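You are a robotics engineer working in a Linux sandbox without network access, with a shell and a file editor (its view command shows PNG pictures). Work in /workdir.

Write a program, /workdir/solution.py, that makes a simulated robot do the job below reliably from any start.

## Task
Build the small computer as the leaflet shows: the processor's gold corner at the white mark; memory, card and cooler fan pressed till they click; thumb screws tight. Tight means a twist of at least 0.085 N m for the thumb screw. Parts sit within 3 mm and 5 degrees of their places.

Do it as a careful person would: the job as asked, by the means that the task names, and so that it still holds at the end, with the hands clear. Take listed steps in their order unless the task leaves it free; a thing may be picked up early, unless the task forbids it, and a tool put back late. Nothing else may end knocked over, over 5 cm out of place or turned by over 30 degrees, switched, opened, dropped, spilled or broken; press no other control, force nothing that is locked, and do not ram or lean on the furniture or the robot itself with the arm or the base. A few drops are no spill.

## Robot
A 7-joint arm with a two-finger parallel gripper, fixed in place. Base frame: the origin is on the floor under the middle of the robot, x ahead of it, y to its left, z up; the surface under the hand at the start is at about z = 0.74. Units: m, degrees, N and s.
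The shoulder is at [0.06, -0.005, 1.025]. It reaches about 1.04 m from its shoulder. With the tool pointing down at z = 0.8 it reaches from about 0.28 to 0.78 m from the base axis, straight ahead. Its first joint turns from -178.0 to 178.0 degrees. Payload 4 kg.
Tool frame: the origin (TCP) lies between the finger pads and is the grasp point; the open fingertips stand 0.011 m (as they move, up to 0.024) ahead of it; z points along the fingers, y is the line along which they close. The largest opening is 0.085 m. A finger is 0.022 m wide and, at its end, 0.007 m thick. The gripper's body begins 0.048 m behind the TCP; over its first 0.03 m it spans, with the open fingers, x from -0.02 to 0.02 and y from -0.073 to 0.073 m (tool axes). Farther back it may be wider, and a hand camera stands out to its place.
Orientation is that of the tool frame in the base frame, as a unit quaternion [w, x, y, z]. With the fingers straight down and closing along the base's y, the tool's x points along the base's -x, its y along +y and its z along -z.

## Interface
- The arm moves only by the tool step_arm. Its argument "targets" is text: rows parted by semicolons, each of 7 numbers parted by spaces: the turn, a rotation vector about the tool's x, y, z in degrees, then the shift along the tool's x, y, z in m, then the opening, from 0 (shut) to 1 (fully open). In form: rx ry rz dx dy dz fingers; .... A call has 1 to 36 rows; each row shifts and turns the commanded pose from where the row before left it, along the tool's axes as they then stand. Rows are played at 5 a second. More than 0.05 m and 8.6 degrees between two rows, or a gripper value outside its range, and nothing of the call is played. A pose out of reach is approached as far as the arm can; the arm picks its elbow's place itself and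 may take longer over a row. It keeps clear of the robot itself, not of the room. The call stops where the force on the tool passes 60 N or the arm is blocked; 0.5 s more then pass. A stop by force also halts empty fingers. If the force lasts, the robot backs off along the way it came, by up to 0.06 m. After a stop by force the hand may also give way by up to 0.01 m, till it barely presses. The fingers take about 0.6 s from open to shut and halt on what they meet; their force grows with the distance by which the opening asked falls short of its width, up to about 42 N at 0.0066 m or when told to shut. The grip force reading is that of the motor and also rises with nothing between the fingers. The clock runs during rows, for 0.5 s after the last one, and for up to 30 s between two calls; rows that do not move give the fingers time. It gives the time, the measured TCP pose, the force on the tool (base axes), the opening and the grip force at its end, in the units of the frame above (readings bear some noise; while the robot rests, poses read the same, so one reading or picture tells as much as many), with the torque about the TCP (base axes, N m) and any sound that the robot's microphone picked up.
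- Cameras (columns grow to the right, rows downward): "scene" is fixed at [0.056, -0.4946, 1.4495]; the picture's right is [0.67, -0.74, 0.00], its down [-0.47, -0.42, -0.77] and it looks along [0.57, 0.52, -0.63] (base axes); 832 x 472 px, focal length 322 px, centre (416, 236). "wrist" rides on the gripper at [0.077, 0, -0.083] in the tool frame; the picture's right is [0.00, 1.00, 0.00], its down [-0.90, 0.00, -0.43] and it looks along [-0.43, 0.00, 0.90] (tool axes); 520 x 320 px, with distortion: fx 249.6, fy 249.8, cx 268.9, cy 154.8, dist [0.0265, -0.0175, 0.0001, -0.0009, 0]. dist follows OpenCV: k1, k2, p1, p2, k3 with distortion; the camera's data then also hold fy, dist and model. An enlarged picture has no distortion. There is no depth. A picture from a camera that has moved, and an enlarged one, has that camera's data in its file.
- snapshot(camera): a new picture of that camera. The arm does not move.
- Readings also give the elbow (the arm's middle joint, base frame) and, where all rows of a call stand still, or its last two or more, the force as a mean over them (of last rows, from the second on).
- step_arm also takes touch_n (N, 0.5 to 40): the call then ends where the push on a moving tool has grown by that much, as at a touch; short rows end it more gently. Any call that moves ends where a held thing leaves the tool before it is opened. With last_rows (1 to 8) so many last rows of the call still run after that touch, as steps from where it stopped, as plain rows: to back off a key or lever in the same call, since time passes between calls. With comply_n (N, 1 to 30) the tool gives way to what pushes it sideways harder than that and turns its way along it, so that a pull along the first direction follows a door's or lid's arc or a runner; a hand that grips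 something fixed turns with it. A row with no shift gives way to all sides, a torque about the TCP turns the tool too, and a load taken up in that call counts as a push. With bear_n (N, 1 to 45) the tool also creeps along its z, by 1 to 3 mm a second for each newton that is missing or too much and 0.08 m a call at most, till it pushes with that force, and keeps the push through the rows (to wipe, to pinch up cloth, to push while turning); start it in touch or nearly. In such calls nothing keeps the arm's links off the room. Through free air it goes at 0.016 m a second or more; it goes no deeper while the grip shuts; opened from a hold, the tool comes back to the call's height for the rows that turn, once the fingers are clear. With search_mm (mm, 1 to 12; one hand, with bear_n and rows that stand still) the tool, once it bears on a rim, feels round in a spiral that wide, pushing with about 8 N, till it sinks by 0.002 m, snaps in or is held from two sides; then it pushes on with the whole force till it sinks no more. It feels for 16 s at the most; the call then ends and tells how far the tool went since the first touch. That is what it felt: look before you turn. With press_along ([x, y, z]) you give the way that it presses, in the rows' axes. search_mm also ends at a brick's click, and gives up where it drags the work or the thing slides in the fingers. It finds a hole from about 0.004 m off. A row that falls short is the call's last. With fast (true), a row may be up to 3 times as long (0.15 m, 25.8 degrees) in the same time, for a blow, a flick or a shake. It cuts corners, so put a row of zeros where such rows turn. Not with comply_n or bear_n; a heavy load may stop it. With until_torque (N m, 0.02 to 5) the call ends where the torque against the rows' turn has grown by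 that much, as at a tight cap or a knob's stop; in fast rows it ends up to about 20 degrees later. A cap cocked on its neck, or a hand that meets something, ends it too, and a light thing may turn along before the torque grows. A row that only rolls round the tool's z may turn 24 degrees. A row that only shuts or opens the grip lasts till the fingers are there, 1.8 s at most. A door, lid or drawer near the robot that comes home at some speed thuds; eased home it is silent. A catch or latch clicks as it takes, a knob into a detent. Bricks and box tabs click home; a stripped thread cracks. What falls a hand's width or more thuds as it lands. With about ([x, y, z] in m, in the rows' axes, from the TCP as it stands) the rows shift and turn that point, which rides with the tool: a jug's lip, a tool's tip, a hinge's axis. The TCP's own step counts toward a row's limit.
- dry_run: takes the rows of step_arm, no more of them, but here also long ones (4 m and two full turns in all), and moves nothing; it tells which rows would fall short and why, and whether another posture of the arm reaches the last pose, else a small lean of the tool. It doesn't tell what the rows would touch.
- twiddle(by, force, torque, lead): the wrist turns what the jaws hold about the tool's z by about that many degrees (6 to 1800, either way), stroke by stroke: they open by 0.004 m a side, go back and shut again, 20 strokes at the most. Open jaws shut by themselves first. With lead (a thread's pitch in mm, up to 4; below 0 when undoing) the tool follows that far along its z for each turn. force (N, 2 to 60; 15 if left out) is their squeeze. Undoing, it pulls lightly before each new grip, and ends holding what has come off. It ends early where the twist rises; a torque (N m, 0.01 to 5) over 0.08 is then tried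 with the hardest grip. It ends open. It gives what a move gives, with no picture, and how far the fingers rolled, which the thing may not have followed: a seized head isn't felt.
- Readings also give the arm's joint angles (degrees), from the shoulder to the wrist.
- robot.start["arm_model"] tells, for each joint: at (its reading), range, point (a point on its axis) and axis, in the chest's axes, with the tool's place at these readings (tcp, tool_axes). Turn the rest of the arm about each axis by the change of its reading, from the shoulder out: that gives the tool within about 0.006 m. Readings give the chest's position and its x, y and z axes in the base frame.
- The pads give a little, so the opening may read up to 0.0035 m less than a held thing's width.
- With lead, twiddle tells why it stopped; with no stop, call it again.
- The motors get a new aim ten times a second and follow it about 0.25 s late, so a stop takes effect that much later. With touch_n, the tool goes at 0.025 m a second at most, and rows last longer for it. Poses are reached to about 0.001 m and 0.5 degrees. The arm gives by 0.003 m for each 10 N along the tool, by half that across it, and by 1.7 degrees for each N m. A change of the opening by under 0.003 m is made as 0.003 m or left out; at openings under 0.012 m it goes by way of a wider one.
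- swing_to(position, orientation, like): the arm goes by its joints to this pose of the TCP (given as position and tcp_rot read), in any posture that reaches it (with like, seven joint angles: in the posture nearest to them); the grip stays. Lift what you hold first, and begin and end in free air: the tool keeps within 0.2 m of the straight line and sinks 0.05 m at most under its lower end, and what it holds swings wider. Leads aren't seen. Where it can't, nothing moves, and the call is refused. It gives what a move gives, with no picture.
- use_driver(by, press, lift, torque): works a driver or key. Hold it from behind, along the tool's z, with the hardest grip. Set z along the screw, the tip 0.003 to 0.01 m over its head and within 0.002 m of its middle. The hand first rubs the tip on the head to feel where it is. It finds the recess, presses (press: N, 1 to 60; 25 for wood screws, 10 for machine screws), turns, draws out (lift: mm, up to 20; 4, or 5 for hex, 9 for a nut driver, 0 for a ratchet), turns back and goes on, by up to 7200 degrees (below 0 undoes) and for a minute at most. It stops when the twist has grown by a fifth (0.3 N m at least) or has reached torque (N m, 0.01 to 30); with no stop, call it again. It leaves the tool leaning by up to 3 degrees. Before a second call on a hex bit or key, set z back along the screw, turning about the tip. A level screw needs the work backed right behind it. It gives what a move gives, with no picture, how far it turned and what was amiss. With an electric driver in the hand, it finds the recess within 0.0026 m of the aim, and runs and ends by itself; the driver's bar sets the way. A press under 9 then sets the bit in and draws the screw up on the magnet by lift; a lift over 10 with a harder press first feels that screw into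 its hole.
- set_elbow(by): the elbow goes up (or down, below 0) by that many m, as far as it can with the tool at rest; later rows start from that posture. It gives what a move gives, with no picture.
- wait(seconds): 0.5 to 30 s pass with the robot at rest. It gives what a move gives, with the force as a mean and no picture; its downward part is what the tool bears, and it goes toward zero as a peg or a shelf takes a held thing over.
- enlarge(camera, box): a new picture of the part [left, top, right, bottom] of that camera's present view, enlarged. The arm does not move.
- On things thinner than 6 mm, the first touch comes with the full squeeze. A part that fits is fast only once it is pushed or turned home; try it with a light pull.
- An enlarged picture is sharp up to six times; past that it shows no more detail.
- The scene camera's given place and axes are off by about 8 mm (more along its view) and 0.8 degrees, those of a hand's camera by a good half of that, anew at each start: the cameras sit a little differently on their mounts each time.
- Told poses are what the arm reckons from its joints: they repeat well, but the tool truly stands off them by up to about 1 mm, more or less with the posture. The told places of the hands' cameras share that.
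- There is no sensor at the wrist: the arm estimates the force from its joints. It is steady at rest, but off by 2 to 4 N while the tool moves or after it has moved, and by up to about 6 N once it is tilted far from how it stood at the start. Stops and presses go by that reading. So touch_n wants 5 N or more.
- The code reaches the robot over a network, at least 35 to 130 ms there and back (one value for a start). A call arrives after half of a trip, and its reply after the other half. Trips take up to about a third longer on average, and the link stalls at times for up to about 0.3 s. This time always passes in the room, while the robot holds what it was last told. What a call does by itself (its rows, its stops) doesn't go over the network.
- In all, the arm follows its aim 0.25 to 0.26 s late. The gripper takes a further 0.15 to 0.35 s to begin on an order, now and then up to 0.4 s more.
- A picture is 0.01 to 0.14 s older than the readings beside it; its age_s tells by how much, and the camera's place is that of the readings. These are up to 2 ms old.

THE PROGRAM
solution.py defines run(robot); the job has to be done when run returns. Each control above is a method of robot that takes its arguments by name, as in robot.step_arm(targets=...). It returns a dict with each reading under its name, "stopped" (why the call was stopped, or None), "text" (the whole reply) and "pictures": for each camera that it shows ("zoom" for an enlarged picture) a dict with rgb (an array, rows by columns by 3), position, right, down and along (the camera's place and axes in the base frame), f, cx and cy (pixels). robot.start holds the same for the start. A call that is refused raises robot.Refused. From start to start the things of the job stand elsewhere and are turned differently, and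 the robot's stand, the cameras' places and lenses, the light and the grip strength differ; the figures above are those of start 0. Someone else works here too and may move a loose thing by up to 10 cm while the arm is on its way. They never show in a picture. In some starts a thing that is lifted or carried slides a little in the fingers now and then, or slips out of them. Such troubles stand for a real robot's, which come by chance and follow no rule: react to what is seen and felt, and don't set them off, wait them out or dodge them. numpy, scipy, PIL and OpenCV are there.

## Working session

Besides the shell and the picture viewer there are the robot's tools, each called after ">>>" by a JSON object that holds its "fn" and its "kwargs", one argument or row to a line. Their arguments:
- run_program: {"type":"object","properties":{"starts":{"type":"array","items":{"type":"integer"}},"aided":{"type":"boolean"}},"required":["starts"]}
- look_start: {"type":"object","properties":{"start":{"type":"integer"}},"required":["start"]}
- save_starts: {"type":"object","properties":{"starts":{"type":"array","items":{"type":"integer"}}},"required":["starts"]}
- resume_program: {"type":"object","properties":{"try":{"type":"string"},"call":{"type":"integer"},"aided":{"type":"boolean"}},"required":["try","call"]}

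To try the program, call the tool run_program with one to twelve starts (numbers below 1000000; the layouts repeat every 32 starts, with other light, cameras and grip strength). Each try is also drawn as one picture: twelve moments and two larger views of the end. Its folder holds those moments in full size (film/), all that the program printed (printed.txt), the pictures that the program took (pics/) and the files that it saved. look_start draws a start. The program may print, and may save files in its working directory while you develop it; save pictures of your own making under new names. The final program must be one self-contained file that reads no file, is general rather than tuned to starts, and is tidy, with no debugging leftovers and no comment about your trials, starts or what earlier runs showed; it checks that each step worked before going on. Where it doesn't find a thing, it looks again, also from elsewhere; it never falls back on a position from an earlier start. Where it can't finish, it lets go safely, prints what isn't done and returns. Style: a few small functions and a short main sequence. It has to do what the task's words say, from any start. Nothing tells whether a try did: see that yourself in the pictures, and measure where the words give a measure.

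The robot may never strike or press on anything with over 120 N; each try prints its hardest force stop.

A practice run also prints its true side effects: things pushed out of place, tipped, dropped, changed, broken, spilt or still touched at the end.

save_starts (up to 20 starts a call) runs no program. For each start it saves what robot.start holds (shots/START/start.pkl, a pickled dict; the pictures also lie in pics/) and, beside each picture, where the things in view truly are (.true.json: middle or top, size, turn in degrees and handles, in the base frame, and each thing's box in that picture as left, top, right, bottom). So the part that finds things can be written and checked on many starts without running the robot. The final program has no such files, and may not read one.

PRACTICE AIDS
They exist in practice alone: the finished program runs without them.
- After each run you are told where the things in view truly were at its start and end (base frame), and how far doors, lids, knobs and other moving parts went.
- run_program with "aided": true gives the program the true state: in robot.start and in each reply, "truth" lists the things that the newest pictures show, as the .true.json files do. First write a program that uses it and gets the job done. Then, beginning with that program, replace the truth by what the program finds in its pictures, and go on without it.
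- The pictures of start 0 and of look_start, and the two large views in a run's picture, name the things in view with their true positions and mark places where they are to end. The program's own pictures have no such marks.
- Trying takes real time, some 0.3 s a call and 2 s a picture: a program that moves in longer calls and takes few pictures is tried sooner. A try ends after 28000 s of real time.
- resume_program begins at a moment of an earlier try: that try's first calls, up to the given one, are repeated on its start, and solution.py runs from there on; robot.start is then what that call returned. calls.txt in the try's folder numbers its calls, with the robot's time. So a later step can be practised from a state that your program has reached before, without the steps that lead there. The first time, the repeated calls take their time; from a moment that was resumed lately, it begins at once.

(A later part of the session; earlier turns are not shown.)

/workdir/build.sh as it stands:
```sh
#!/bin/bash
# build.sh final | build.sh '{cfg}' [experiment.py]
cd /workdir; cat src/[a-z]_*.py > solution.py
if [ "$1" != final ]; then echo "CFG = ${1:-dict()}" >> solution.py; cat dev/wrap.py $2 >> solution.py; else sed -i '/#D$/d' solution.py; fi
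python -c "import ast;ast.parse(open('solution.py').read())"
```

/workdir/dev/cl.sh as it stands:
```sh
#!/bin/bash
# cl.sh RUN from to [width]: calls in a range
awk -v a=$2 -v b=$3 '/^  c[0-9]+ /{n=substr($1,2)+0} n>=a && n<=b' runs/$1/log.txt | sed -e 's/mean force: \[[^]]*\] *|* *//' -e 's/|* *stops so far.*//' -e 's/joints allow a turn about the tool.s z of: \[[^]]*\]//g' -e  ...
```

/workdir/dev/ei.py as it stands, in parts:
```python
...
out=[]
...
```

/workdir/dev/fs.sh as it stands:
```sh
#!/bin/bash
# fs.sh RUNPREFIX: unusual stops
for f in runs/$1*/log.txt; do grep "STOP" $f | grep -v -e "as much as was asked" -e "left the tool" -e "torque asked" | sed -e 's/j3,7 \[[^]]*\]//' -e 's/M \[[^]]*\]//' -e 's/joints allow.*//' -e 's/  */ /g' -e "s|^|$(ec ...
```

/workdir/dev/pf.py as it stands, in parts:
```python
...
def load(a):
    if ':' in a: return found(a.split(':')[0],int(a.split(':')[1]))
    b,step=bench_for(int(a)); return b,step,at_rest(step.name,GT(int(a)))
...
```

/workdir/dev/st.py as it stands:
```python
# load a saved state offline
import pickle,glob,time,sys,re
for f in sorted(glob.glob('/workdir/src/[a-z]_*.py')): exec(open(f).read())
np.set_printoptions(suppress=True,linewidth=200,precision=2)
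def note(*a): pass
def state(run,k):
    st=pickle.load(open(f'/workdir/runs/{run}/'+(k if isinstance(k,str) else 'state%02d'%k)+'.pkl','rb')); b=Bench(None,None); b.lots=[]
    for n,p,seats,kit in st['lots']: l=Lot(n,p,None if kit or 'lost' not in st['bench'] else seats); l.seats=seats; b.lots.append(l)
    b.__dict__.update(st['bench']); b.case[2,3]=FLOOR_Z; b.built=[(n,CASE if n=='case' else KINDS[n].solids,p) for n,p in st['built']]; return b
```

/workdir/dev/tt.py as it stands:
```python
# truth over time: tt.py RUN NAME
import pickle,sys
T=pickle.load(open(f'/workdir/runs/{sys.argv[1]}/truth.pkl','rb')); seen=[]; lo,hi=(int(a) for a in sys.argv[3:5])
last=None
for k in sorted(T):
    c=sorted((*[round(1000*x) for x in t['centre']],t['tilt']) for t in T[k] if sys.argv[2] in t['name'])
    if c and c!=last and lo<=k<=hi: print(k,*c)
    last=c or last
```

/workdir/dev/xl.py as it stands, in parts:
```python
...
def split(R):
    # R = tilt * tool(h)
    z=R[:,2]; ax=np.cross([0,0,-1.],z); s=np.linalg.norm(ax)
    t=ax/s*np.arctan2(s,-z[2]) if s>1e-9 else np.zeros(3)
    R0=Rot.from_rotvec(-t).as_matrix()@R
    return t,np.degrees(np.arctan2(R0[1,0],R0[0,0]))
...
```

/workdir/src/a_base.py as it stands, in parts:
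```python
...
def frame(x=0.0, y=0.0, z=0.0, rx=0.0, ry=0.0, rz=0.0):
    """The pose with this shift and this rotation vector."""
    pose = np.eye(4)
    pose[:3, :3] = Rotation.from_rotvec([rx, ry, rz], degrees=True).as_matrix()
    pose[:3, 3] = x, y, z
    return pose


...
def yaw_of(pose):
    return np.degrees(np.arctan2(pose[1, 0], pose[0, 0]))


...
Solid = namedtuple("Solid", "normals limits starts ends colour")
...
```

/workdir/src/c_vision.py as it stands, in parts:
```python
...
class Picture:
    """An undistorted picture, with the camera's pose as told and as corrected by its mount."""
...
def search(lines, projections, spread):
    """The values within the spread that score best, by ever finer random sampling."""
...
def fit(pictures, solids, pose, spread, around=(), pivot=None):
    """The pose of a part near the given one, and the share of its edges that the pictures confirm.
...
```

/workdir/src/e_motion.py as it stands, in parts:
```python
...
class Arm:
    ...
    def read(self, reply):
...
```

```bash
cd /workdir && sed -n 15,29p dev/wrap.py | cut -c1-260; cat dev/ld.py | cut -c1-240 | head -30; grep -l "fits/" dev/*.py; grep -n "class Picture" -A22 src/c_vision.py
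```

```text
    if who.startswith('<'): who = _insp.stack(0)[2].function
    if who == 'refit': who = _insp.stack(0)[3].function + ('*' if spread[0] > 10 else '')
    _L['pic'] += 1
    if who != 'best_pose': note('   fit#%d' % _L['pic'], who, 'd', offsets(inv(pose) @ q), 'm', m, 'cpu %.1f' % (time.process_time() - t))
    if who not in ('survey', 'confirm', 'sight_pads', 'best_pose'):
        ims, pks = [], []; tup = lambda S: [tuple(s) for s in S]
        for p in pictures:
            l = outline(p, solids, q, around, 6); im = p.rgb[..., ::-1].astype(np.uint8).copy()
            if len(l.points):
                uv = p.pixels(moved(inv(p.pose) @ q, l.points)); g, w = edge_gaps(l, uv, 1.2)
                for u, k in zip(uv, w): cv2.circle(im, (int(u[0] * 16), int(u[1] * 16)), 13, (0, 255, 0) if k > .4 else (255, 0, 255), -1, cv2.LINE_AA, 4)
            ims.append(cv2.resize(im, (520, 320))); pk = dict(p.__dict__); pk['rgb'] = p.rgb.astype(np.uint8); pk['blockers'] = [(tup(S), w) for S, w in p.blockers]; pks.append(pk)
        os.makedirs('fits', exist_ok=True); cv2.imwrite('fits/%03d.jpg' % _L['pic'], np.hstack(ims))
        pickle.dump((pks, tup(solids), pose, spread, [(tup(S), w) for S, w in around], q, m), open('fits/%03d.pkl' % _L['pic'], 'wb'))
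    return q, m
exec(open('/workdir/dev/st.py').read())
def pic(d):
    p=Picture.__new__(Picture); p.__dict__.update(d); p.rgb=d['rgb'].astype(np.float32); p.blockers=[([Solid(*s) for s in S],w) for S,w in d['blockers']]; return p
def drop(f):
    d=pickle.load(open(f,'rb')); d['wide']=[pic(p) for p in d['wide']]; d['near']=[pic(p) for p in d['near']]; d['things']=[([Solid(*s) for s in S],w) for S,w in d['things']]; d['file']=f; d['known']=d['things'][:-1]+[(TABLE_TOP,d['case'])]
    for p in d['wide']+d['near']: p.blockers.append(d['things'][-1])
    return d
FILES=sorted(glob.glob('/workdir/runs/025_start*/lost*.pkl'))+sorted(glob.glob('/workdir/runs/026_start*/lost*.pkl'))
OLD={(40,95,50):GREEN,(80,165,110):MINT,(115,145,145):TEAL,(50,80,180):BLUE,(205,60,50):RED,(185,90,80):PINK,(255,210,50):YELLOW,(235,185,90):GOLD,(205,155,55):BRASS,(50,45,42):BLACK,(90,86,88):DARK,(165,165,168):GREY,(180,168,155):STEEL,(2
_drop=drop
def drop(f):
    d=_drop(f)
    def new(s):
        c=tuple(s.colour.astype(int)); size=np.ptp(s.starts,axis=0).max()
        if c==(205,155,55) and size>30: return s._replace(colour=np.array(BRONZE,float))
        if c==(50,80,180) and abs(size-124.2)<1 : return s._replace(colour=np.array(AZURE,float))
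        return s._replace(colour=np.array(OLD.get(c,c),float))
    if '025' in f or '026' in f: d['known']=[([new(s) for s in S],w) for S,w in d['known']]
    return d
dev/fp.py
dev/wrap.py
9:class Picture:
10-    """An undistorted picture, with the camera's pose as told and as corrected by its mount."""
11-
12-    def __init__(self, data, mount, blockers=()):
13-        self.rgb = data["rgb"].astype(np.float32)
14-        self.focal, self.centre = data["f"], np.array([data["cx"], data["cy"]]) - 0.5
15-        self.told = camera_pose(data)
16-        self.pose, self.blockers = self.told @ mount, list(blockers)
17-
18-    def pixels(self, points):
19-        """Where points, given in the camera's frame, appear."""
20-        return self.centre + self.focal * points[..., :2] / np.maximum(points[..., 2:], 1.0)
21-
22-    def rays(self, pixels):
23-        return np.c_[(pixels - self.centre) / self.focal, np.ones(len(pixels))]
24-
25-    def inside(self, pixels, margin):
26-        return ((pixels > margin) & (pixels < np.array(self.rgb.shape[1::-1]) - 1 - margin)).all(-1)
27-
28-
29-def sampled(image, pixels):
30-    pixels = pixels.astype(np.float32)
31-    return cv2.remap(image, pixels[..., 0], pixels[..., 1], cv2.INTER_LINEAR, borderMode=cv2.BORDER_REPLICATE)
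```

View /workdir/runs/049_start144/fits/138.jpg

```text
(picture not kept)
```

```bash
cd /workdir && cat dev/st.py | head; cat > dev/ws.py <<'E'
# wide search along the tool's x on saved in-hand fits with a poor match
exec(open('/workdir/dev/st.py').read())
import re,time
def pic(d):
    p=Picture.__new__(Picture); p.__dict__.update(d); p.rgb=d['rgb'].astype(np.float32); p.blockers=[([Solid(*s) for s in S],w) for S,w in d['blockers']]; return p
for d in sorted(g for a in sys.argv[1:] for g in glob.glob('/workdir/runs/%s*'%a)):
    L=open(d+'/log.txt').read().split('\n'); step=''
    for i,l in enumerate(L):
        if l.startswith('== step'): step=l[8:20]
        m=re.match(r' +fit#(\d+) measure_held .* m ([\d.]+)',l)
        if m and 'measure_held' not in L[i-1] and float(m.group(2))<0.5:
            pks,S,pose,spread,around,q,mm=pickle.load(open(d+'/fits/%03d.pkl'%int(m.group(1)),'rb'))
            P=[pic(p) for p in pks]; S=[Solid(*s) for s in S]; around=[([Solid(*s) for s in A],w) for A,w in around]
            tool=P[0].blockers[0][1]; t=time.process_time()
            pivot=frame(*tool[:3,3],rz=yaw_of(tool@frame(rz=90))+90)
            r=[fit(P[:1],S,frame(*pivot[:3,0]*x)@pose,[10,0.6,0,0,0,0.3],around,pivot)[1] for x in (-80,-60,-40,-20,0,20,40,60,80)]
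            print(d[-8:],step,'%.2f'%mm,np.round(r,2),'%.1f'%(time.process_time()-t),flush=True)
E
OMP_NUM_THREADS=1 timeout 550 python dev/ws.py 049 048 042 034 2>&1 | cut -c1-160 | head -50
```

```text
# load a saved state offline
import pickle,glob,time,sys,re
for f in sorted(glob.glob('/workdir/src/[a-z]_*.py')): exec(open(f).read())
np.set_printoptions(suppress=True,linewidth=200,precision=2)
def note(*a): pass
def state(run,k):
    st=pickle.load(open(f'/workdir/runs/{run}/'+(k if isinstance(k,str) else 'state%02d'%k)+'.pkl','rb')); b=Bench(None,None); b.lots=[]
    for n,p,seats,kit in st['lots']: l=Lot(n,p,None if kit or 'lost' not in st['bench'] else seats); l.seats=seats; b.lots.append(l)
    b.__dict__.update(st['bench']); b.case[2,3]=FLOOR_Z; b.built=[(n,CASE if n=='case' else KINDS[n].solids,p) for n,p in st['built']]; return b
_start32 0 mainboard  0.38 [0.27 0.26 0.28 0.35 0.41 0.37 0.33 0.31 0.31] 4.4
_start32 2 thumb scre 0.44 [0.   0.17 0.38 0.36 0.51 0.31 0.31 0.   0.  ] 0.6
_start33 4 heatsink a 0.25 [0.19 0.18 0.19 0.24 0.29 0.28 0.29 0.28 0.31] 2.9
_start33 5 cooler fan 0.48 [0.39 0.4  0.23 0.2  0.42 0.41 0.34 0.58 0.  ] 1.0
_start34 6 card after 0.49 [0.2  0.22 0.36 0.42 0.63 0.55 0.48 0.45 0.4 ] 0.9
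_start34 14 drive aft 0.45 [0.3  0.37 0.43 0.49 0.48 0.58 0.68 0.61 0.51] 0.9
_start34 14 drive aft 0.40 [0.29 0.46 0.43 0.55 0.56 0.73 0.65 0.62 0.55] 0.9
_start35 5 cooler fan 0.34 [0.42 0.43 0.21 0.3  0.39 0.45 0.33 0.67 0.  ] 0.9
_start35 9 power unit 0.37 [0.41 0.24 0.31 0.39 0.53 0.45 0.25 0.3  0.39] 2.2
_start35 11 thumb scr 0.39 [0.   0.32 0.09 0.13 0.42 0.19 0.15 0.   0.  ] 0.6
_start37 1 thumb scre 0.46 [0.   0.   0.02 0.2  0.51 0.19 0.25 0.   0.  ] 0.6
_start39 4 heatsink a 0.34 [0.16 0.2  0.24 0.3  0.37 0.33 0.35 0.31 0.34] 2.8
_start39 6 card after 0.48 [0.26 0.11 0.45 0.46 0.47 0.32 0.4  0.27 0.17] 0.9
_start40 1 thumb scre 0.49 [0.   0.01 0.02 0.17 0.53 0.21 0.38 0.   0.  ] 0.6
_start40 2 thumb scre 0.48 [0.   0.31 0.17 0.27 0.52 0.31 0.24 0.   0.  ] 0.6
_start40 4 heatsink a 0.28 [0.18 0.2  0.22 0.29 0.36 0.31 0.3  0.3  0.32] 2.6
_start40 6 card after 0.31 [0.25 0.22 0.35 0.43 0.58 0.23 0.36 0.35 0.33] 0.9
_start40 7 memory aft 0.47 [0.34 0.37 0.33 0.4  0.55 0.52 0.5  0.5  0.5 ] 0.9
_start40 13 drive aft 0.47 [0.4  0.42 0.36 0.44 0.54 0.42 0.32 0.23 0.22] 0.9
_start40 13 drive aft 0.37 [0.32 0.38 0.54 0.67 0.63 0.56 0.34 0.32 0.22] 0.8
_start42 2 thumb scre 0.41 [0.   0.17 0.19 0.27 0.49 0.18 0.3  0.   0.  ] 0.6
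_start42 11 thumb scr 0.49 [0.   0.02 0.04 0.13 0.48 0.18 0.19 0.   0.  ] 0.6
_start43 1 thumb scre 0.44 [0.   0.01 0.04 0.24 0.43 0.2  0.17 0.   0.  ] 0.6
_start43 2 thumb scre 0.37 [0.   0.15 0.31 0.21 0.37 0.28 0.27 0.   0.  ] 0.6
start108 2 thumb scre 0.49 [0.   0.41 0.25 0.29 0.51 0.31 0.37 0.   0.  ] 0.6
start109 12 case fan  0.36 [0.16 0.13 0.15 0.24 0.43 0.21 0.13 0.16 0.29] 2.0
start110 2 thumb scre 0.36 [0.   0.   0.33 0.3  0.39 0.24 0.39 0.   0.  ] 0.5
start110 12 case fan  0.37 [0.43 0.39 0.43 0.35 0.4  0.48 0.5  0.49 0.62] 1.0
start110 12 case fan  0.30 [0.45 0.42 0.45 0.43 0.51 0.51 0.52 0.67 0.63] 1.0
start111 0 mainboard  0.26 [0.2  0.22 0.2  0.22 0.28 0.25 0.27 0.25 0.23] 4.0
start111 1 thumb scre 0.45 [0.   0.13 0.19 0.2  0.49 0.21 0.3  0.   0.  ] 0.6
start113 2 thumb scre 0.46 [0.   0.14 0.26 0.33 0.46 0.21 0.24 0.   0.  ] 0.6
start113 4 heatsink a 0.29 [0.18 0.19 0.2  0.27 0.34 0.34 0.34 0.31 0.34] 2.7
_start96 11 thumb scr 0.48 [0.   0.29 0.15 0.16 0.51 0.25 0.2  0.   0.  ] 0.6
_start97 2 thumb scre 0.48 [0.   0.29 0.28 0.26 0.54 0.24 0.23 0.   0.  ] 0.6
_start97 13 drive aft 0.49 [0.35 0.4  0.41 0.47 0.53 0.58 0.6  0.55 0.52] 0.9
_start99 4 heatsink a 0.32 [0.32 0.38 0.31 0.4  0.37 0.34 0.32 0.4  0.4 ] 2.9
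_start99 5 cooler fan 0.31 [0.32 0.36 0.34 0.37 0.39 0.36 0.33 0.61 0.  ] 1.2
start128 1 thumb scre 0.47 [0.   0.03 0.05 0.19 0.55 0.15 0.18 0.   0.  ] 0.7
start128 6 card after 0.48 [0.   0.33 0.23 0.41 0.55 0.36 0.41 0.41 0.3 ] 1.2
start128 6 card after 0.48 [0.   0.   0.23 0.42 0.45 0.36 0.39 0.39 0.3 ] 1.1
start129 2 thumb scre 0.47 [0.   0.18 0.34 0.3  0.56 0.25 0.35 0.   0.  ] 0.8
start129 12 case fan  0.47 [0.36 0.21 0.18 0.37 0.55 0.49 0.57 0.73 0.74] 1.1
start134 0 mainboard  0.32 [0.26 0.23 0.28 0.33 0.33 0.32 0.33 0.31 0.29] 5.2
start134 0 mainboard  0.32 [0.26 0.23 0.22 0.28 0.33 0.3  0.3  0.3  0.27] 5.1
start135 1 thumb scre 0.49 [0.   0.29 0.13 0.21 0.55 0.2  0.29 0.   0.  ] 0.7
start135 8 memory aft 0.47 [0.   0.   0.19 0.15 0.5  0.08 0.03 0.03 0.  ] 1.0
start135 8 memory aft 0.47 [0.   0.   0.04 0.13 0.46 0.08 0.02 0.   0.  ] 0.9
start135 8 memory aft 0.44 [0.   0.   0.04 0.14 0.46 0.08 0.02 0.   0.  ] 0.8
start135 8 memory aft 0.48 [0.   0.   0.01 0.15 0.47 0.09 0.03 0.   0.  ] 0.9
```

```bash
cd /workdir; python - <<'E' | cut -c1-200
import glob,re
for d in sorted(glob.glob('runs/049*')):
    log=open(d+'/log.txt').read(); out=[]
    for s in re.split('== step ',log)[1:]:
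        k=s.split()[0]
        if k in '5678':
            th=[x.split() for x in re.findall(r'\nthen \[([^\]]*)\]',s)]
            out.append('%s:%s%s'%(k,','.join(t[2] for t in th),'T' if 'press_from_above' in s else ''))
    print(d[-3:],'  '.join(out))
E
sed -n '/def press/,/^    def [a-z]/p' src/e_motion.py | head -40; bash dev/cl.sh 049_start130 318 342 170 2>/dev/null | grep -v "fit#" | cut -c1-170 | head -40
```

```text
110 5:0.4  6:-2.87T  7:-7.63  8:-1.95
130 5:0.98  6:-0.57  7:-5.18T  8:-0.51
131 5:0.61  6:0.33  7:-0.42  8:-7.2T
140 5:0.29  6:-0.22  7:-12.69  8:-4.13T
142 5:0.08  6:-3.46T  7:-11.67  8:-12.44
143 5:1.58  6:-0.04  7:-3.9T  8:-8.42
144 5:0.19  6:-0.59  7:-8.13  8:-6.57
145 5:0.19  6:0.02  7:-0.97  8:-1.02
146 5:0.11  6:0.95  7:-6.89  8:-5.2T
147 5:0.15  6:0.14  7:-0.43  8:-1.57
160 5:2.4  6:0.14  7:-2.7  8:-0.08
161 5:0.33  6:-0.25  7:-10.85  8:-1.18
    def press(self, push, unloaded, point, target):
        """Presses with a growing force till a click or the push is reached, then lets up.

        The point, given in the tool's frame, is kept over the target, from which the arm's give would drive it outward.
        """
        aim, outward = self.tool[:3, 3], frame(rz=bearing(target))[:3, 0]
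        for _ in range(16):
            load = self.force - unloaded
            if self.clicked or load[2] > push - 2 or moved(self.tool, point)[2] < target[2] - 4:
                break
            deeper = 0.45 * min(push - load[2], 5 + load[2] / 3, 9)
            sideways = (0.6 * (target - moved(self.tool, point)) + 0.15 * load) * [1, 1, 0] - 0.12 * deeper * outward
            self.shift(sideways - [0, 0, deeper], 1.2, rest=3)
            aim = aim + sideways - [0, 0, deeper]
            note("      p", (moved(self.tool, point) - target) @ frame(rz=bearing(target))[:3, :3], (self.force - unloaded) @ frame(rz=bearing(target))[:3, :3])  #D
            if self.stopped:
                return
        self.shift(self.tool[:3, 3] - aim, 5.0, rest=3)

    def grip(self, opening):
 c318 905s shift<press<has_entered 7 [404.1 360.7 807.1] F [0.8 0.4 10.0] w 4.8 g 34.2 
 p [0.9 0.03 5.72] [ 1.72 0.02 11.8 ]
 c319 906s shift<press<has_entered 7 [404. 360.6 806.9] F [-0.2 -0.3 16.4] w 4.8 g 34.1 
 p [0.94 0.02 5.52] [ 0.82 0.28 18.2 ]
 c320 908s shift<press<has_entered 7 [404.1 360.4 806.4] F [0.1 -0.7 23.8] w 4.8 g 33.7 
 p [ 0.87 -0.19 5.02] [ 0.22 -0.37 25.5 ]
 c321 910s shift<press<has_entered 7 [404.1 360.4 806.3] F [-1.1 -1.5 30.8] w 4.8 g 33.7 
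 p [ 0.91 -0.08 4.92] [-0.61 0.32 32.44]
 c322 912s shift<press<has_entered 7 [404. 360.2 806. ] F [-0.5 -2.4 37.4] w 4.8 g 33.9 
 p [ 0.93 -0.06 4.63] [-1.02 -0.76 38.72]
 c323 914s shift<press<has_entered 7 [403.8 360.5 803.1] F [1.0 -0.5 38.3] w 4.8 g 33.9 
 p [1.17 0.35 1.73] [ 1.51 -0.44 40.1 ]
 c324 916s shift<press<has_entered 7 [403.7 360.2 799.4] F [1.5 0.7 38.6] w 4.8 g 33.8 
 p [ 0.99 0.17 -1.97] [ 2.88 -0.37 40.3 ]
 c325 918s shift<press<has_entered 7 [403.5 360.1 795.5] F [1.3 2.1 37.9] w 4.8 g 33.8 
 p [ 0.9 0.38 -5.86] [ 3.56 0.74 39.83]
 c326 920s shift<press<has_entered 8 [404.2 360.8 796.2] F [3.5 2.3 -0.4] w 4.8 g 33.4 
then [-0.01 0.7 -5.18 0. -0.1 -0.21]
 c327 922s shift<is_caught<has_entered 6 [403.5 360. 796.7] F [5.2 4.3 0.0] w 4.8 g 34.1 
 c328 924s shift<is_caught<has_entered 8 [403.9 360.4 796.8] F [-0.3 -1.9 4.7] w 4.8 g 34.5 
 c329 926s shift<is_caught<has_entered 5 [403.7 360.2 796.8] F [3.3 1.4 3.2] w 4.8 g 33.7 
travel 0.57
 c330 928s grip<release 3 [403.7 360.2 796.7] F [1.4 1.1 -0.6] w 12.8 g 0.1 
 c331 930s go<release 7 [402.4 360. 820.1] F [-1.2 0.4 -1.5] w 12.8 g 0.1 
 c332 934s go<move<press_from_above 16 [404.3 360.5 845.8] F [-1.2 0.0 -2.4] w 0.0 g 30.3 
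 c333 935s go<move<align 4 [403.2 360.5 823.3] F [0.2 0.4 0.3] w 0.0 g 29.8 
 c334 937s shift<press_from_above 13 t6 [404. 361. 820.5] F [0.1 0.4 -0.4] w 0.0 g 29.4 STOP stopped in row 8: TOUCH
top [ 0.77 -0.26 -4.92 0.21 0.09 -0.06]
 c335 939s shift<press<press_from_above 5 [403.6 360.5 820.5] F [-0.3 0.9 3.2] w 0.0 g 29.8 
 p [0.23 0.25 4.92] [-0.14 0.51 3.02]
 c336 940s shift<press<press_from_above 6 [403.4 360.4 820.6] F [-0.5 1.5 7.9] w 0.0 g 27.2 
 p [0.13 0.33 5.02] [0.15 0.96 7.92]
 c337 942s shift<press<press_from_above 6 [403.6 360.8 820.3] F [-1.0 0.9 12.6] w 0.0 g 27.3 
 p [0.56 0.46 4.72] [-0.56 1.1 12.44]
 c338 944s shift<press<press_from_above 7 [403.3 361.1 819.8] F [-0.6 0.2 17.4] w 0.0 g 26.3 
 p [0.72 0.87 4.22] [-0.72 0.34 17.41]
 c339 946s shift<press<press_from_above 7 [403.1 361.4 818.6] F [-2.7 2.3 23.9] w 0.0 g 26.2 
 p [0.87 1.25 3.02] [-0.87 3.01 23.77]
 c340 948s shift<press<press_from_above 7 [402.8 359.9 814.9] F [-1.8 1.7 1.8] w 0.0 g 29.8 STOP stopped in row 5: the force on the tool passed its limit at 60 N (the rea
 p [-0.52 0.47 -0.68] [-0.59 2.14 1.69]
```

```bash
cd /workdir && python - <<'E' | cut -c1-260
import glob,re
for d,k in (('140','7'),('142','7'),('142','8'),('161','7'),('144','7'),('143','8'),('143','7'),('131','8'),('140','8'),('146','8'),('110','6'),('142','6')):
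    log=open('runs/049_start'+d+'/log.txt').read()
    for s in re.split('== step ',log)[1:]:
        if s.split()[0]==k:
            o=[]
            for l in s.split('\n'):
                m=re.match(r' +p \[([^\]]*)\] \[([^\]]*)\]',l)
                if m: o.append('%.1f/%.0f'%(float(m.group(1).split()[2]),float(m.group(2).split()[2])))
                if 'heard' in l: o.append('SNAP')
                if l.startswith('then'): o.append('|')
            print(d,k,' '.join(o))
E
```

```text
140 7 8.7/5 7.9/8 5.2/11 5.0/16 4.5/21 4.5/27 4.4/33 3.7/38 0.3/38 -3.5/38 -8.0/37 SNAP |
142 7 8.4/5 7.4/9 5.4/12 5.2/18 4.7/24 4.6/31 4.4/38 0.8/37 -2.7/38 SNAP -11.7/28 |
142 8 8.9/6 8.0/9 5.2/11 5.0/17 4.6/24 4.6/30 4.4/37 0.8/37 -2.5/37 SNAP -12.5/28 |
161 7 8.8/6 8.2/10 5.3/12 5.2/19 4.9/25 4.9/33 4.3/38 1.4/39 -2.1/39 SNAP -10.8/31 |
144 7 9.0/7 8.0/9 5.6/10 5.6/16 5.4/22 5.3/29 5.2/33 4.3/37 -0.3/37 SNAP -8.1/31 |
143 8 8.8/6 8.2/9 5.8/11 5.3/18 4.7/25 4.4/31 4.3/38 1.7/38 SNAP -8.6/33 |
143 7 9.3/3 8.5/6 5.7/8 5.4/14 5.3/21 5.2/26 5.1/32 3.3/36 -0.5/36 -4.1/36 | 5.3/3 5.3/8 4.9/13 4.0/19 3.1/24 SNAP -0.3/1
131 8 9.1/3 8.3/8 5.9/9 5.5/16 4.9/22 4.9/30 4.9/37 1.3/37 -2.5/38 -7.1/36 | 5.0/4 4.9/9 4.6/16 4.1/21 SNAP -0.5/21
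140 8 8.7/5 7.8/8 5.3/10 5.0/16 4.8/23 4.8/28 4.7/34 2.7/37 -0.8/38 -4.5/38 | 5.3/3 5.2/8 5.1/12 4.3/19 3.7/23 SNAP -0.8/21
146 8 8.8/4 8.4/7 7.6/11 5.6/16 5.0/22 4.9/30 4.7/36 1.9/37 -1.8/36 -5.7/35 | 4.6/4 4.6/10 4.3/17 3.8/21 3.1/27 SNAP -1.1/27
110 6 2.0/3 1.7/7 1.6/13 1.4/17 1.3/24 1.4/29 1.4/34 1.5/40 0.8/45 -2.0/43 -2.6/49 | 1.2/4 1.0/7 0.6/11 0.1/17 -0.4/21 -0.5/27 SNAP -1.1/31
142 6 1.2/10 1.1/16 1.0/20 -0.1/24 -0.1/31 -0.1/36 -1.6/40 -3.0/44 -3.0/49 | 0.5/6 0.3/8 0.2/13 -0.7/17 -0.6/21 -0.8/26 SNAP -1.4/34
```

```bash
cd /workdir && cat > dev/pp.py <<'E'
# pp.py RUNDIR:STEP ...: height/load through the presses
import glob,re,sys
for a in sys.argv[1:]:
    d,k=a.split(':'); log=open('/workdir/runs/'+d+'/log.txt').read()
    for s in re.split('== step ',log)[1:]:
        if s.split()[0]==k:
            o=[]
            for l in s.split('\n'):
                m=re.match(r' +p \[([^\]]*)\] \[([^\]]*)\]',l)
                if m: o.append('%.1f/%.0f'%(float(m.group(1).split()[2]),float(m.group(2).split()[2])))
                if 'heard' in l: o.append('SNAP')
                m=re.search(r'limit at (\d+)',l)
                if m: o.append('!'+m.group(1))
                if l.startswith('then'): o.append('|')
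            print(d,k,' '.join(o))
E
python dev/pp.py 048_start131:7 049_start131:7 048_start131:8 049_start131:8 042_start110:7 049_start110:7 042_start110:8 049_start110:8 042_start110:6 049_start110:6 048_start130:7 049_start130:7 048_start140:7 049_start140:7 048_start140:8 049_start140:8 | cut -c1-240; for r in 034 042 048; do bash dev/fs.sh $r | grep -o "^[0-9]* c[0-9]*\|limit at [0-9]* N" | paste -s | grep -o "[0-9]* c[0-9]*.limit at [0-9]*" | tr '\n\t' '; '; echo; done
```

```text
048_start131 7 9.3/4 8.4/8 6.1/9 5.6/14 4.9/20 SNAP 0.2/19 |
049_start131 7 9.2/4 8.2/7 5.9/10 5.4/16 4.8/21 SNAP -0.4/21 |
048_start131 8 8.8/6 7.8/11 5.4/14 4.9/19 4.5/26 4.5/30 | 4.3/5 4.2/12 4.2/18 4.0/25 4.0/32 3.9/40 3.8/46 SNAP !88 -0.3/3
049_start131 8 9.1/3 8.3/8 5.9/9 5.5/16 4.9/22 4.9/30 4.9/37 1.3/37 -2.5/38 -7.1/36 | 5.0/4 4.9/9 4.6/16 4.1/21 SNAP -0.5/21
042_start110 7 8.8/5 8.1/9 5.7/10 5.3/15 5.0/21 4.8/28 4.7/29 | 5.2/3 5.1/7 4.7/12 4.1/18 3.6/23 SNAP -0.8/22
049_start110 7 9.1/4 8.4/7 5.9/10 5.5/15 5.3/22 5.3/29 5.2/36 3.8/40 SNAP -7.6/27 |
042_start110 8 8.7/6 7.6/10 5.1/13 4.7/18 4.5/26 4.5/28 4.5/29 | 4.5/4 4.5/9 4.3/15 3.7/21 3.6/28 3.5/33 3.4/39 SNAP !93 -0.7/3
049_start110 8 8.1/3 7.3/7 5.2/8 4.8/14 4.2/22 4.2/28 3.9/35 SNAP -1.9/31 |
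042_start110 6 0.8/10 0.7/16 0.7/22 0.6/27 0.6/28 0.6/29 | 1.2/4 1.1/8 0.7/13 0.6/17 -0.3/23 -0.4/29 SNAP -1.2/33
049_start110 6 2.0/3 1.7/7 1.6/13 1.4/17 1.3/24 1.4/29 1.4/34 1.5/40 0.8/45 -2.0/43 -2.6/49 | 1.2/4 1.0/7 0.6/11 0.1/17 -0.4/21 -0.5/27 SNAP -1.1/31
048_start130 7 9.4/7 8.6/11 5.7/13 5.4/19 4.7/25 4.2/28 | 4.4/3 4.3/7 4.5/13 3.8/19 2.8/23 SNAP -1.1/25
049_start130 7 9.1/7 8.3/10 5.7/12 5.5/18 5.0/26 4.9/32 4.6/39 1.7/40 -2.0/40 -5.9/40 | 4.9/3 5.0/8 4.7/12 4.2/17 3.0/24 SNAP !60 -0.7/2
048_start140 7 9.6/6 8.9/9 6.0/11 5.7/17 5.3/22 5.1/28 5.1/29 | 5.1/2 5.2/7 5.1/11 4.0/16 3.6/21 SNAP -0.6/22
049_start140 7 8.7/5 7.9/8 5.2/11 5.0/16 4.5/21 4.5/27 4.4/33 3.7/38 0.3/38 -3.5/38 -8.0/37 SNAP |
048_start140 8 8.7/5 8.1/9 5.2/11 4.9/17 4.5/21 3.3/27 SNAP -0.8/21 |
049_start140 8 8.7/5 7.8/8 5.3/10 5.0/16 4.8/23 4.8/28 4.7/34 2.7/37 -0.8/38 -4.5/38 | 5.3/3 5.2/8 5.1/12 4.3/19 3.7/23 SNAP -0.8/21
37 c367 limit at 60;39 c439 limit at 60;
109 c304 limit at 83;110 c378 limit at 93;
131 c369 limit at 88;134 c395 limit at 60;135 c596 limit at 60;140 c302 limit at 60;
```

```bash
cd /workdir && python dev/tt.py 049_start142 memory 436 600 | cut -c1-120 | tail -22; bash dev/cl.sh 049_start142 470 478 120 | grep "^ c" | cut -c1-120;  python dev/tt.py 049_start140 memory 320 600 | cut -c1-120 | tail -12; bash dev/cl.sh 049_start140 326 331 120 | grep "^ c" | cut -c1-120; grep -h "   plan main" runs/049_start14[02]/log.txt | tail -12 | cut -c1-120
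```

```text
457 (316, 414, 808, 0) (333, 431, 775, 1)
458 (318, 416, 789, 0) (333, 431, 775, 1)
459 (317, 416, 790, 0) (333, 431, 775, 1)
460 (318, 416, 785, 0) (333, 431, 775, 1)
461 (318, 416, 784, 0) (333, 431, 775, 1)
462 (318, 416, 784, 1) (333, 431, 775, 1)
463 (318, 416, 781, 1) (333, 431, 775, 1)
465 (318, 416, 780, 1) (333, 431, 775, 1)
467 (318, 416, 780, 2) (333, 431, 775, 1)
470 (317, 415, 775, 2) (333, 431, 775, 1)
471 (317, 415, 775, 1) (333, 431, 775, 1)
472 (317, 415, 776, 1) (333, 431, 775, 1)
479 (317, 415, 776, 1) (333, 431, 775, 1) (504, 131, 746, 0)
492 (317, 415, 776, 1) (333, 431, 775, 1)
497 (317, 415, 776, 1) (333, 431, 775, 1) (504, 131, 746, 0)
499 (317, 415, 776, 1) (333, 431, 775, 1)
506 (317, 415, 776, 1) (333, 431, 775, 1) (504, 131, 746, 0)
508 (317, 415, 776, 1) (333, 431, 775, 1)
512 (317, 415, 776, 1) (333, 431, 775, 1) (504, 131, 746, 0)
520 (317, 415, 776, 1) (333, 431, 775, 1)
529 (317, 415, 775, 1) (333, 431, 775, 1)
586 (317, 415, 775, 1) (333, 431, 775, 0)
 c470 1189s shift<press<has_entered 7 [316.9 414.2 789.3] F [2.3 3.3 26.7] w 4.9 g 35.2 | heard: snap
 c471 1191s shift<press<has_entered 7 [317.3 414.6 789.4] F [2.8 -0.4 3.8] w 4.9 g 35.9 
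 c472 1193s grip<release 3 [315.3 414. 788.1] F [0.5 -1.5 0.9] w 12.9 g 0.0 
 c473 1195s go<release 8 [315.7 413.9 813.8] F [-1.3 -0.5 -1.2] w 12.9 g 0.0 
 c474 1196s go<check 6 [315.8 414.3 859.1] F [-0.2 -2.0 0.2] w 84.7 g 0.1 
365 (353, 450, 775, 0) (369, 467, 776, 3) (490, 128, 746, 0)
367 (353, 450, 775, 0) (369, 467, 776, 3)
375 (353, 450, 775, 0) (369, 467, 776, 3) (490, 128, 746, 0)
386 (353, 450, 775, 0) (369, 467, 776, 3)
443 (353, 450, 775, 0) (369, 467, 776, 3) (490, 128, 746, 0)
456 (353, 450, 775, 0) (369, 467, 776, 3)
473 (353, 450, 775, 0) (369, 467, 776, 3) (490, 128, 746, 0)
483 (353, 450, 775, 0) (369, 467, 776, 3)
493 (353, 451, 775, 0) (369, 467, 776, 3)
502 (353, 451, 775, 0) (369, 467, 776, 3) (490, 128, 746, 0)
511 (353, 451, 775, 0) (369, 467, 776, 3)
519 (353, 450, 775, 0) (369, 467, 776, 3)
 c326 947s shift<is_caught<has_entered 6 [351.8 450.4 798.9] F [4.5 3.2 0.5] w 4.9 g 38.9 
 c327 949s shift<is_caught<has_entered 8 [352.3 450.9 798.9] F [-1.6 -5.0 5.5] w 4.9 g 39.8 
 c328 951s shift<is_caught<has_entered 5 [352.1 450.7 798.9] F [1.8 -1.6 3.2] w 4.9 g 40.4 
 c329 953s grip<release 3 [352.1 450.7 798.8] F [2.2 -1.5 -1.2] w 12.9 g 0.2 
 c330 955s go<release 7 [351.9 450. 821.9] F [-0.3 -1.7 -2.6] w 12.9 g 0.0 
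 c331 959s go<move<press_from_above 16 [353. 451.4 845.4] F [2.1 -0.6 -0.6] w 0.0 g 34.6 
   plan mainboard hold [ 0.   -0.   25.45] [ 0.  0. -1.] lean 0 0 [30.8  2.8  0.  42.8] cost 11 cpu 0.5
   plan mainboard hold [ 0.   0.  32.6] [ 0. -0. -1.] lean 0 0 [54. 16.  0. 66.] cost 5 cpu 1.1
   plan mainboard hold [-0.    0.   57.84] [ 0.  0. -1.] lean 2 0 [ 1.5 15.   0.  13.5] cost 5 cpu 0.7
   plan mainboard hold [ 0.    0.   41.95] [ 0. -0. -1.] lean 0 0 [ 5. 14.  0. 17.] cost 5 cpu 0.5
   plan mainboard hold [ 0.    0.   41.95] [ 0. -0. -1.] lean 0 0 [ 5. 14.  0. 17.] cost 9 cpu 0.8
   plan mainboard hold [ 0.   -0.   25.45] [ 0.  0. -1.] lean 0 0 [30.8  2.8  0.  42.8] cost 11 cpu 0.4
   plan mainboard hold [-0.  -0.  32.6] [ 0.  0. -1.] lean 0 0 [54. 16.  0. 66.] cost 5 cpu 1.0
   plan mainboard hold [ -0.   -30.    57.84] [ 0.  0. -1.] lean 4 0 [ 1.5 15.   0.  13.5] cost 10 cpu 1.7
   plan mainboard hold [ 0.    0.   41.95] [ 0. -0. -1.] lean 0 0 [ 5. 14.  0. 17.] cost 5 cpu 0.4
   plan mainboard hold [ 0.    0.   41.95] [ 0. -0. -1.] lean 0 0 [ 5. 14.  0. 17.] cost 10 cpu 0.9
```

```bash
cd /workdir; ./build.sh final && cp solution.py tmp/final_050.py && grep -c "" solution.py && grep -n "note(\|_L\[\|CFG\|#D\|open(" solution.py | head; python -m pyflakes solution.py 2>&1 | head -5
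```

```text
1945
python3.13: No module named pyflakes
```

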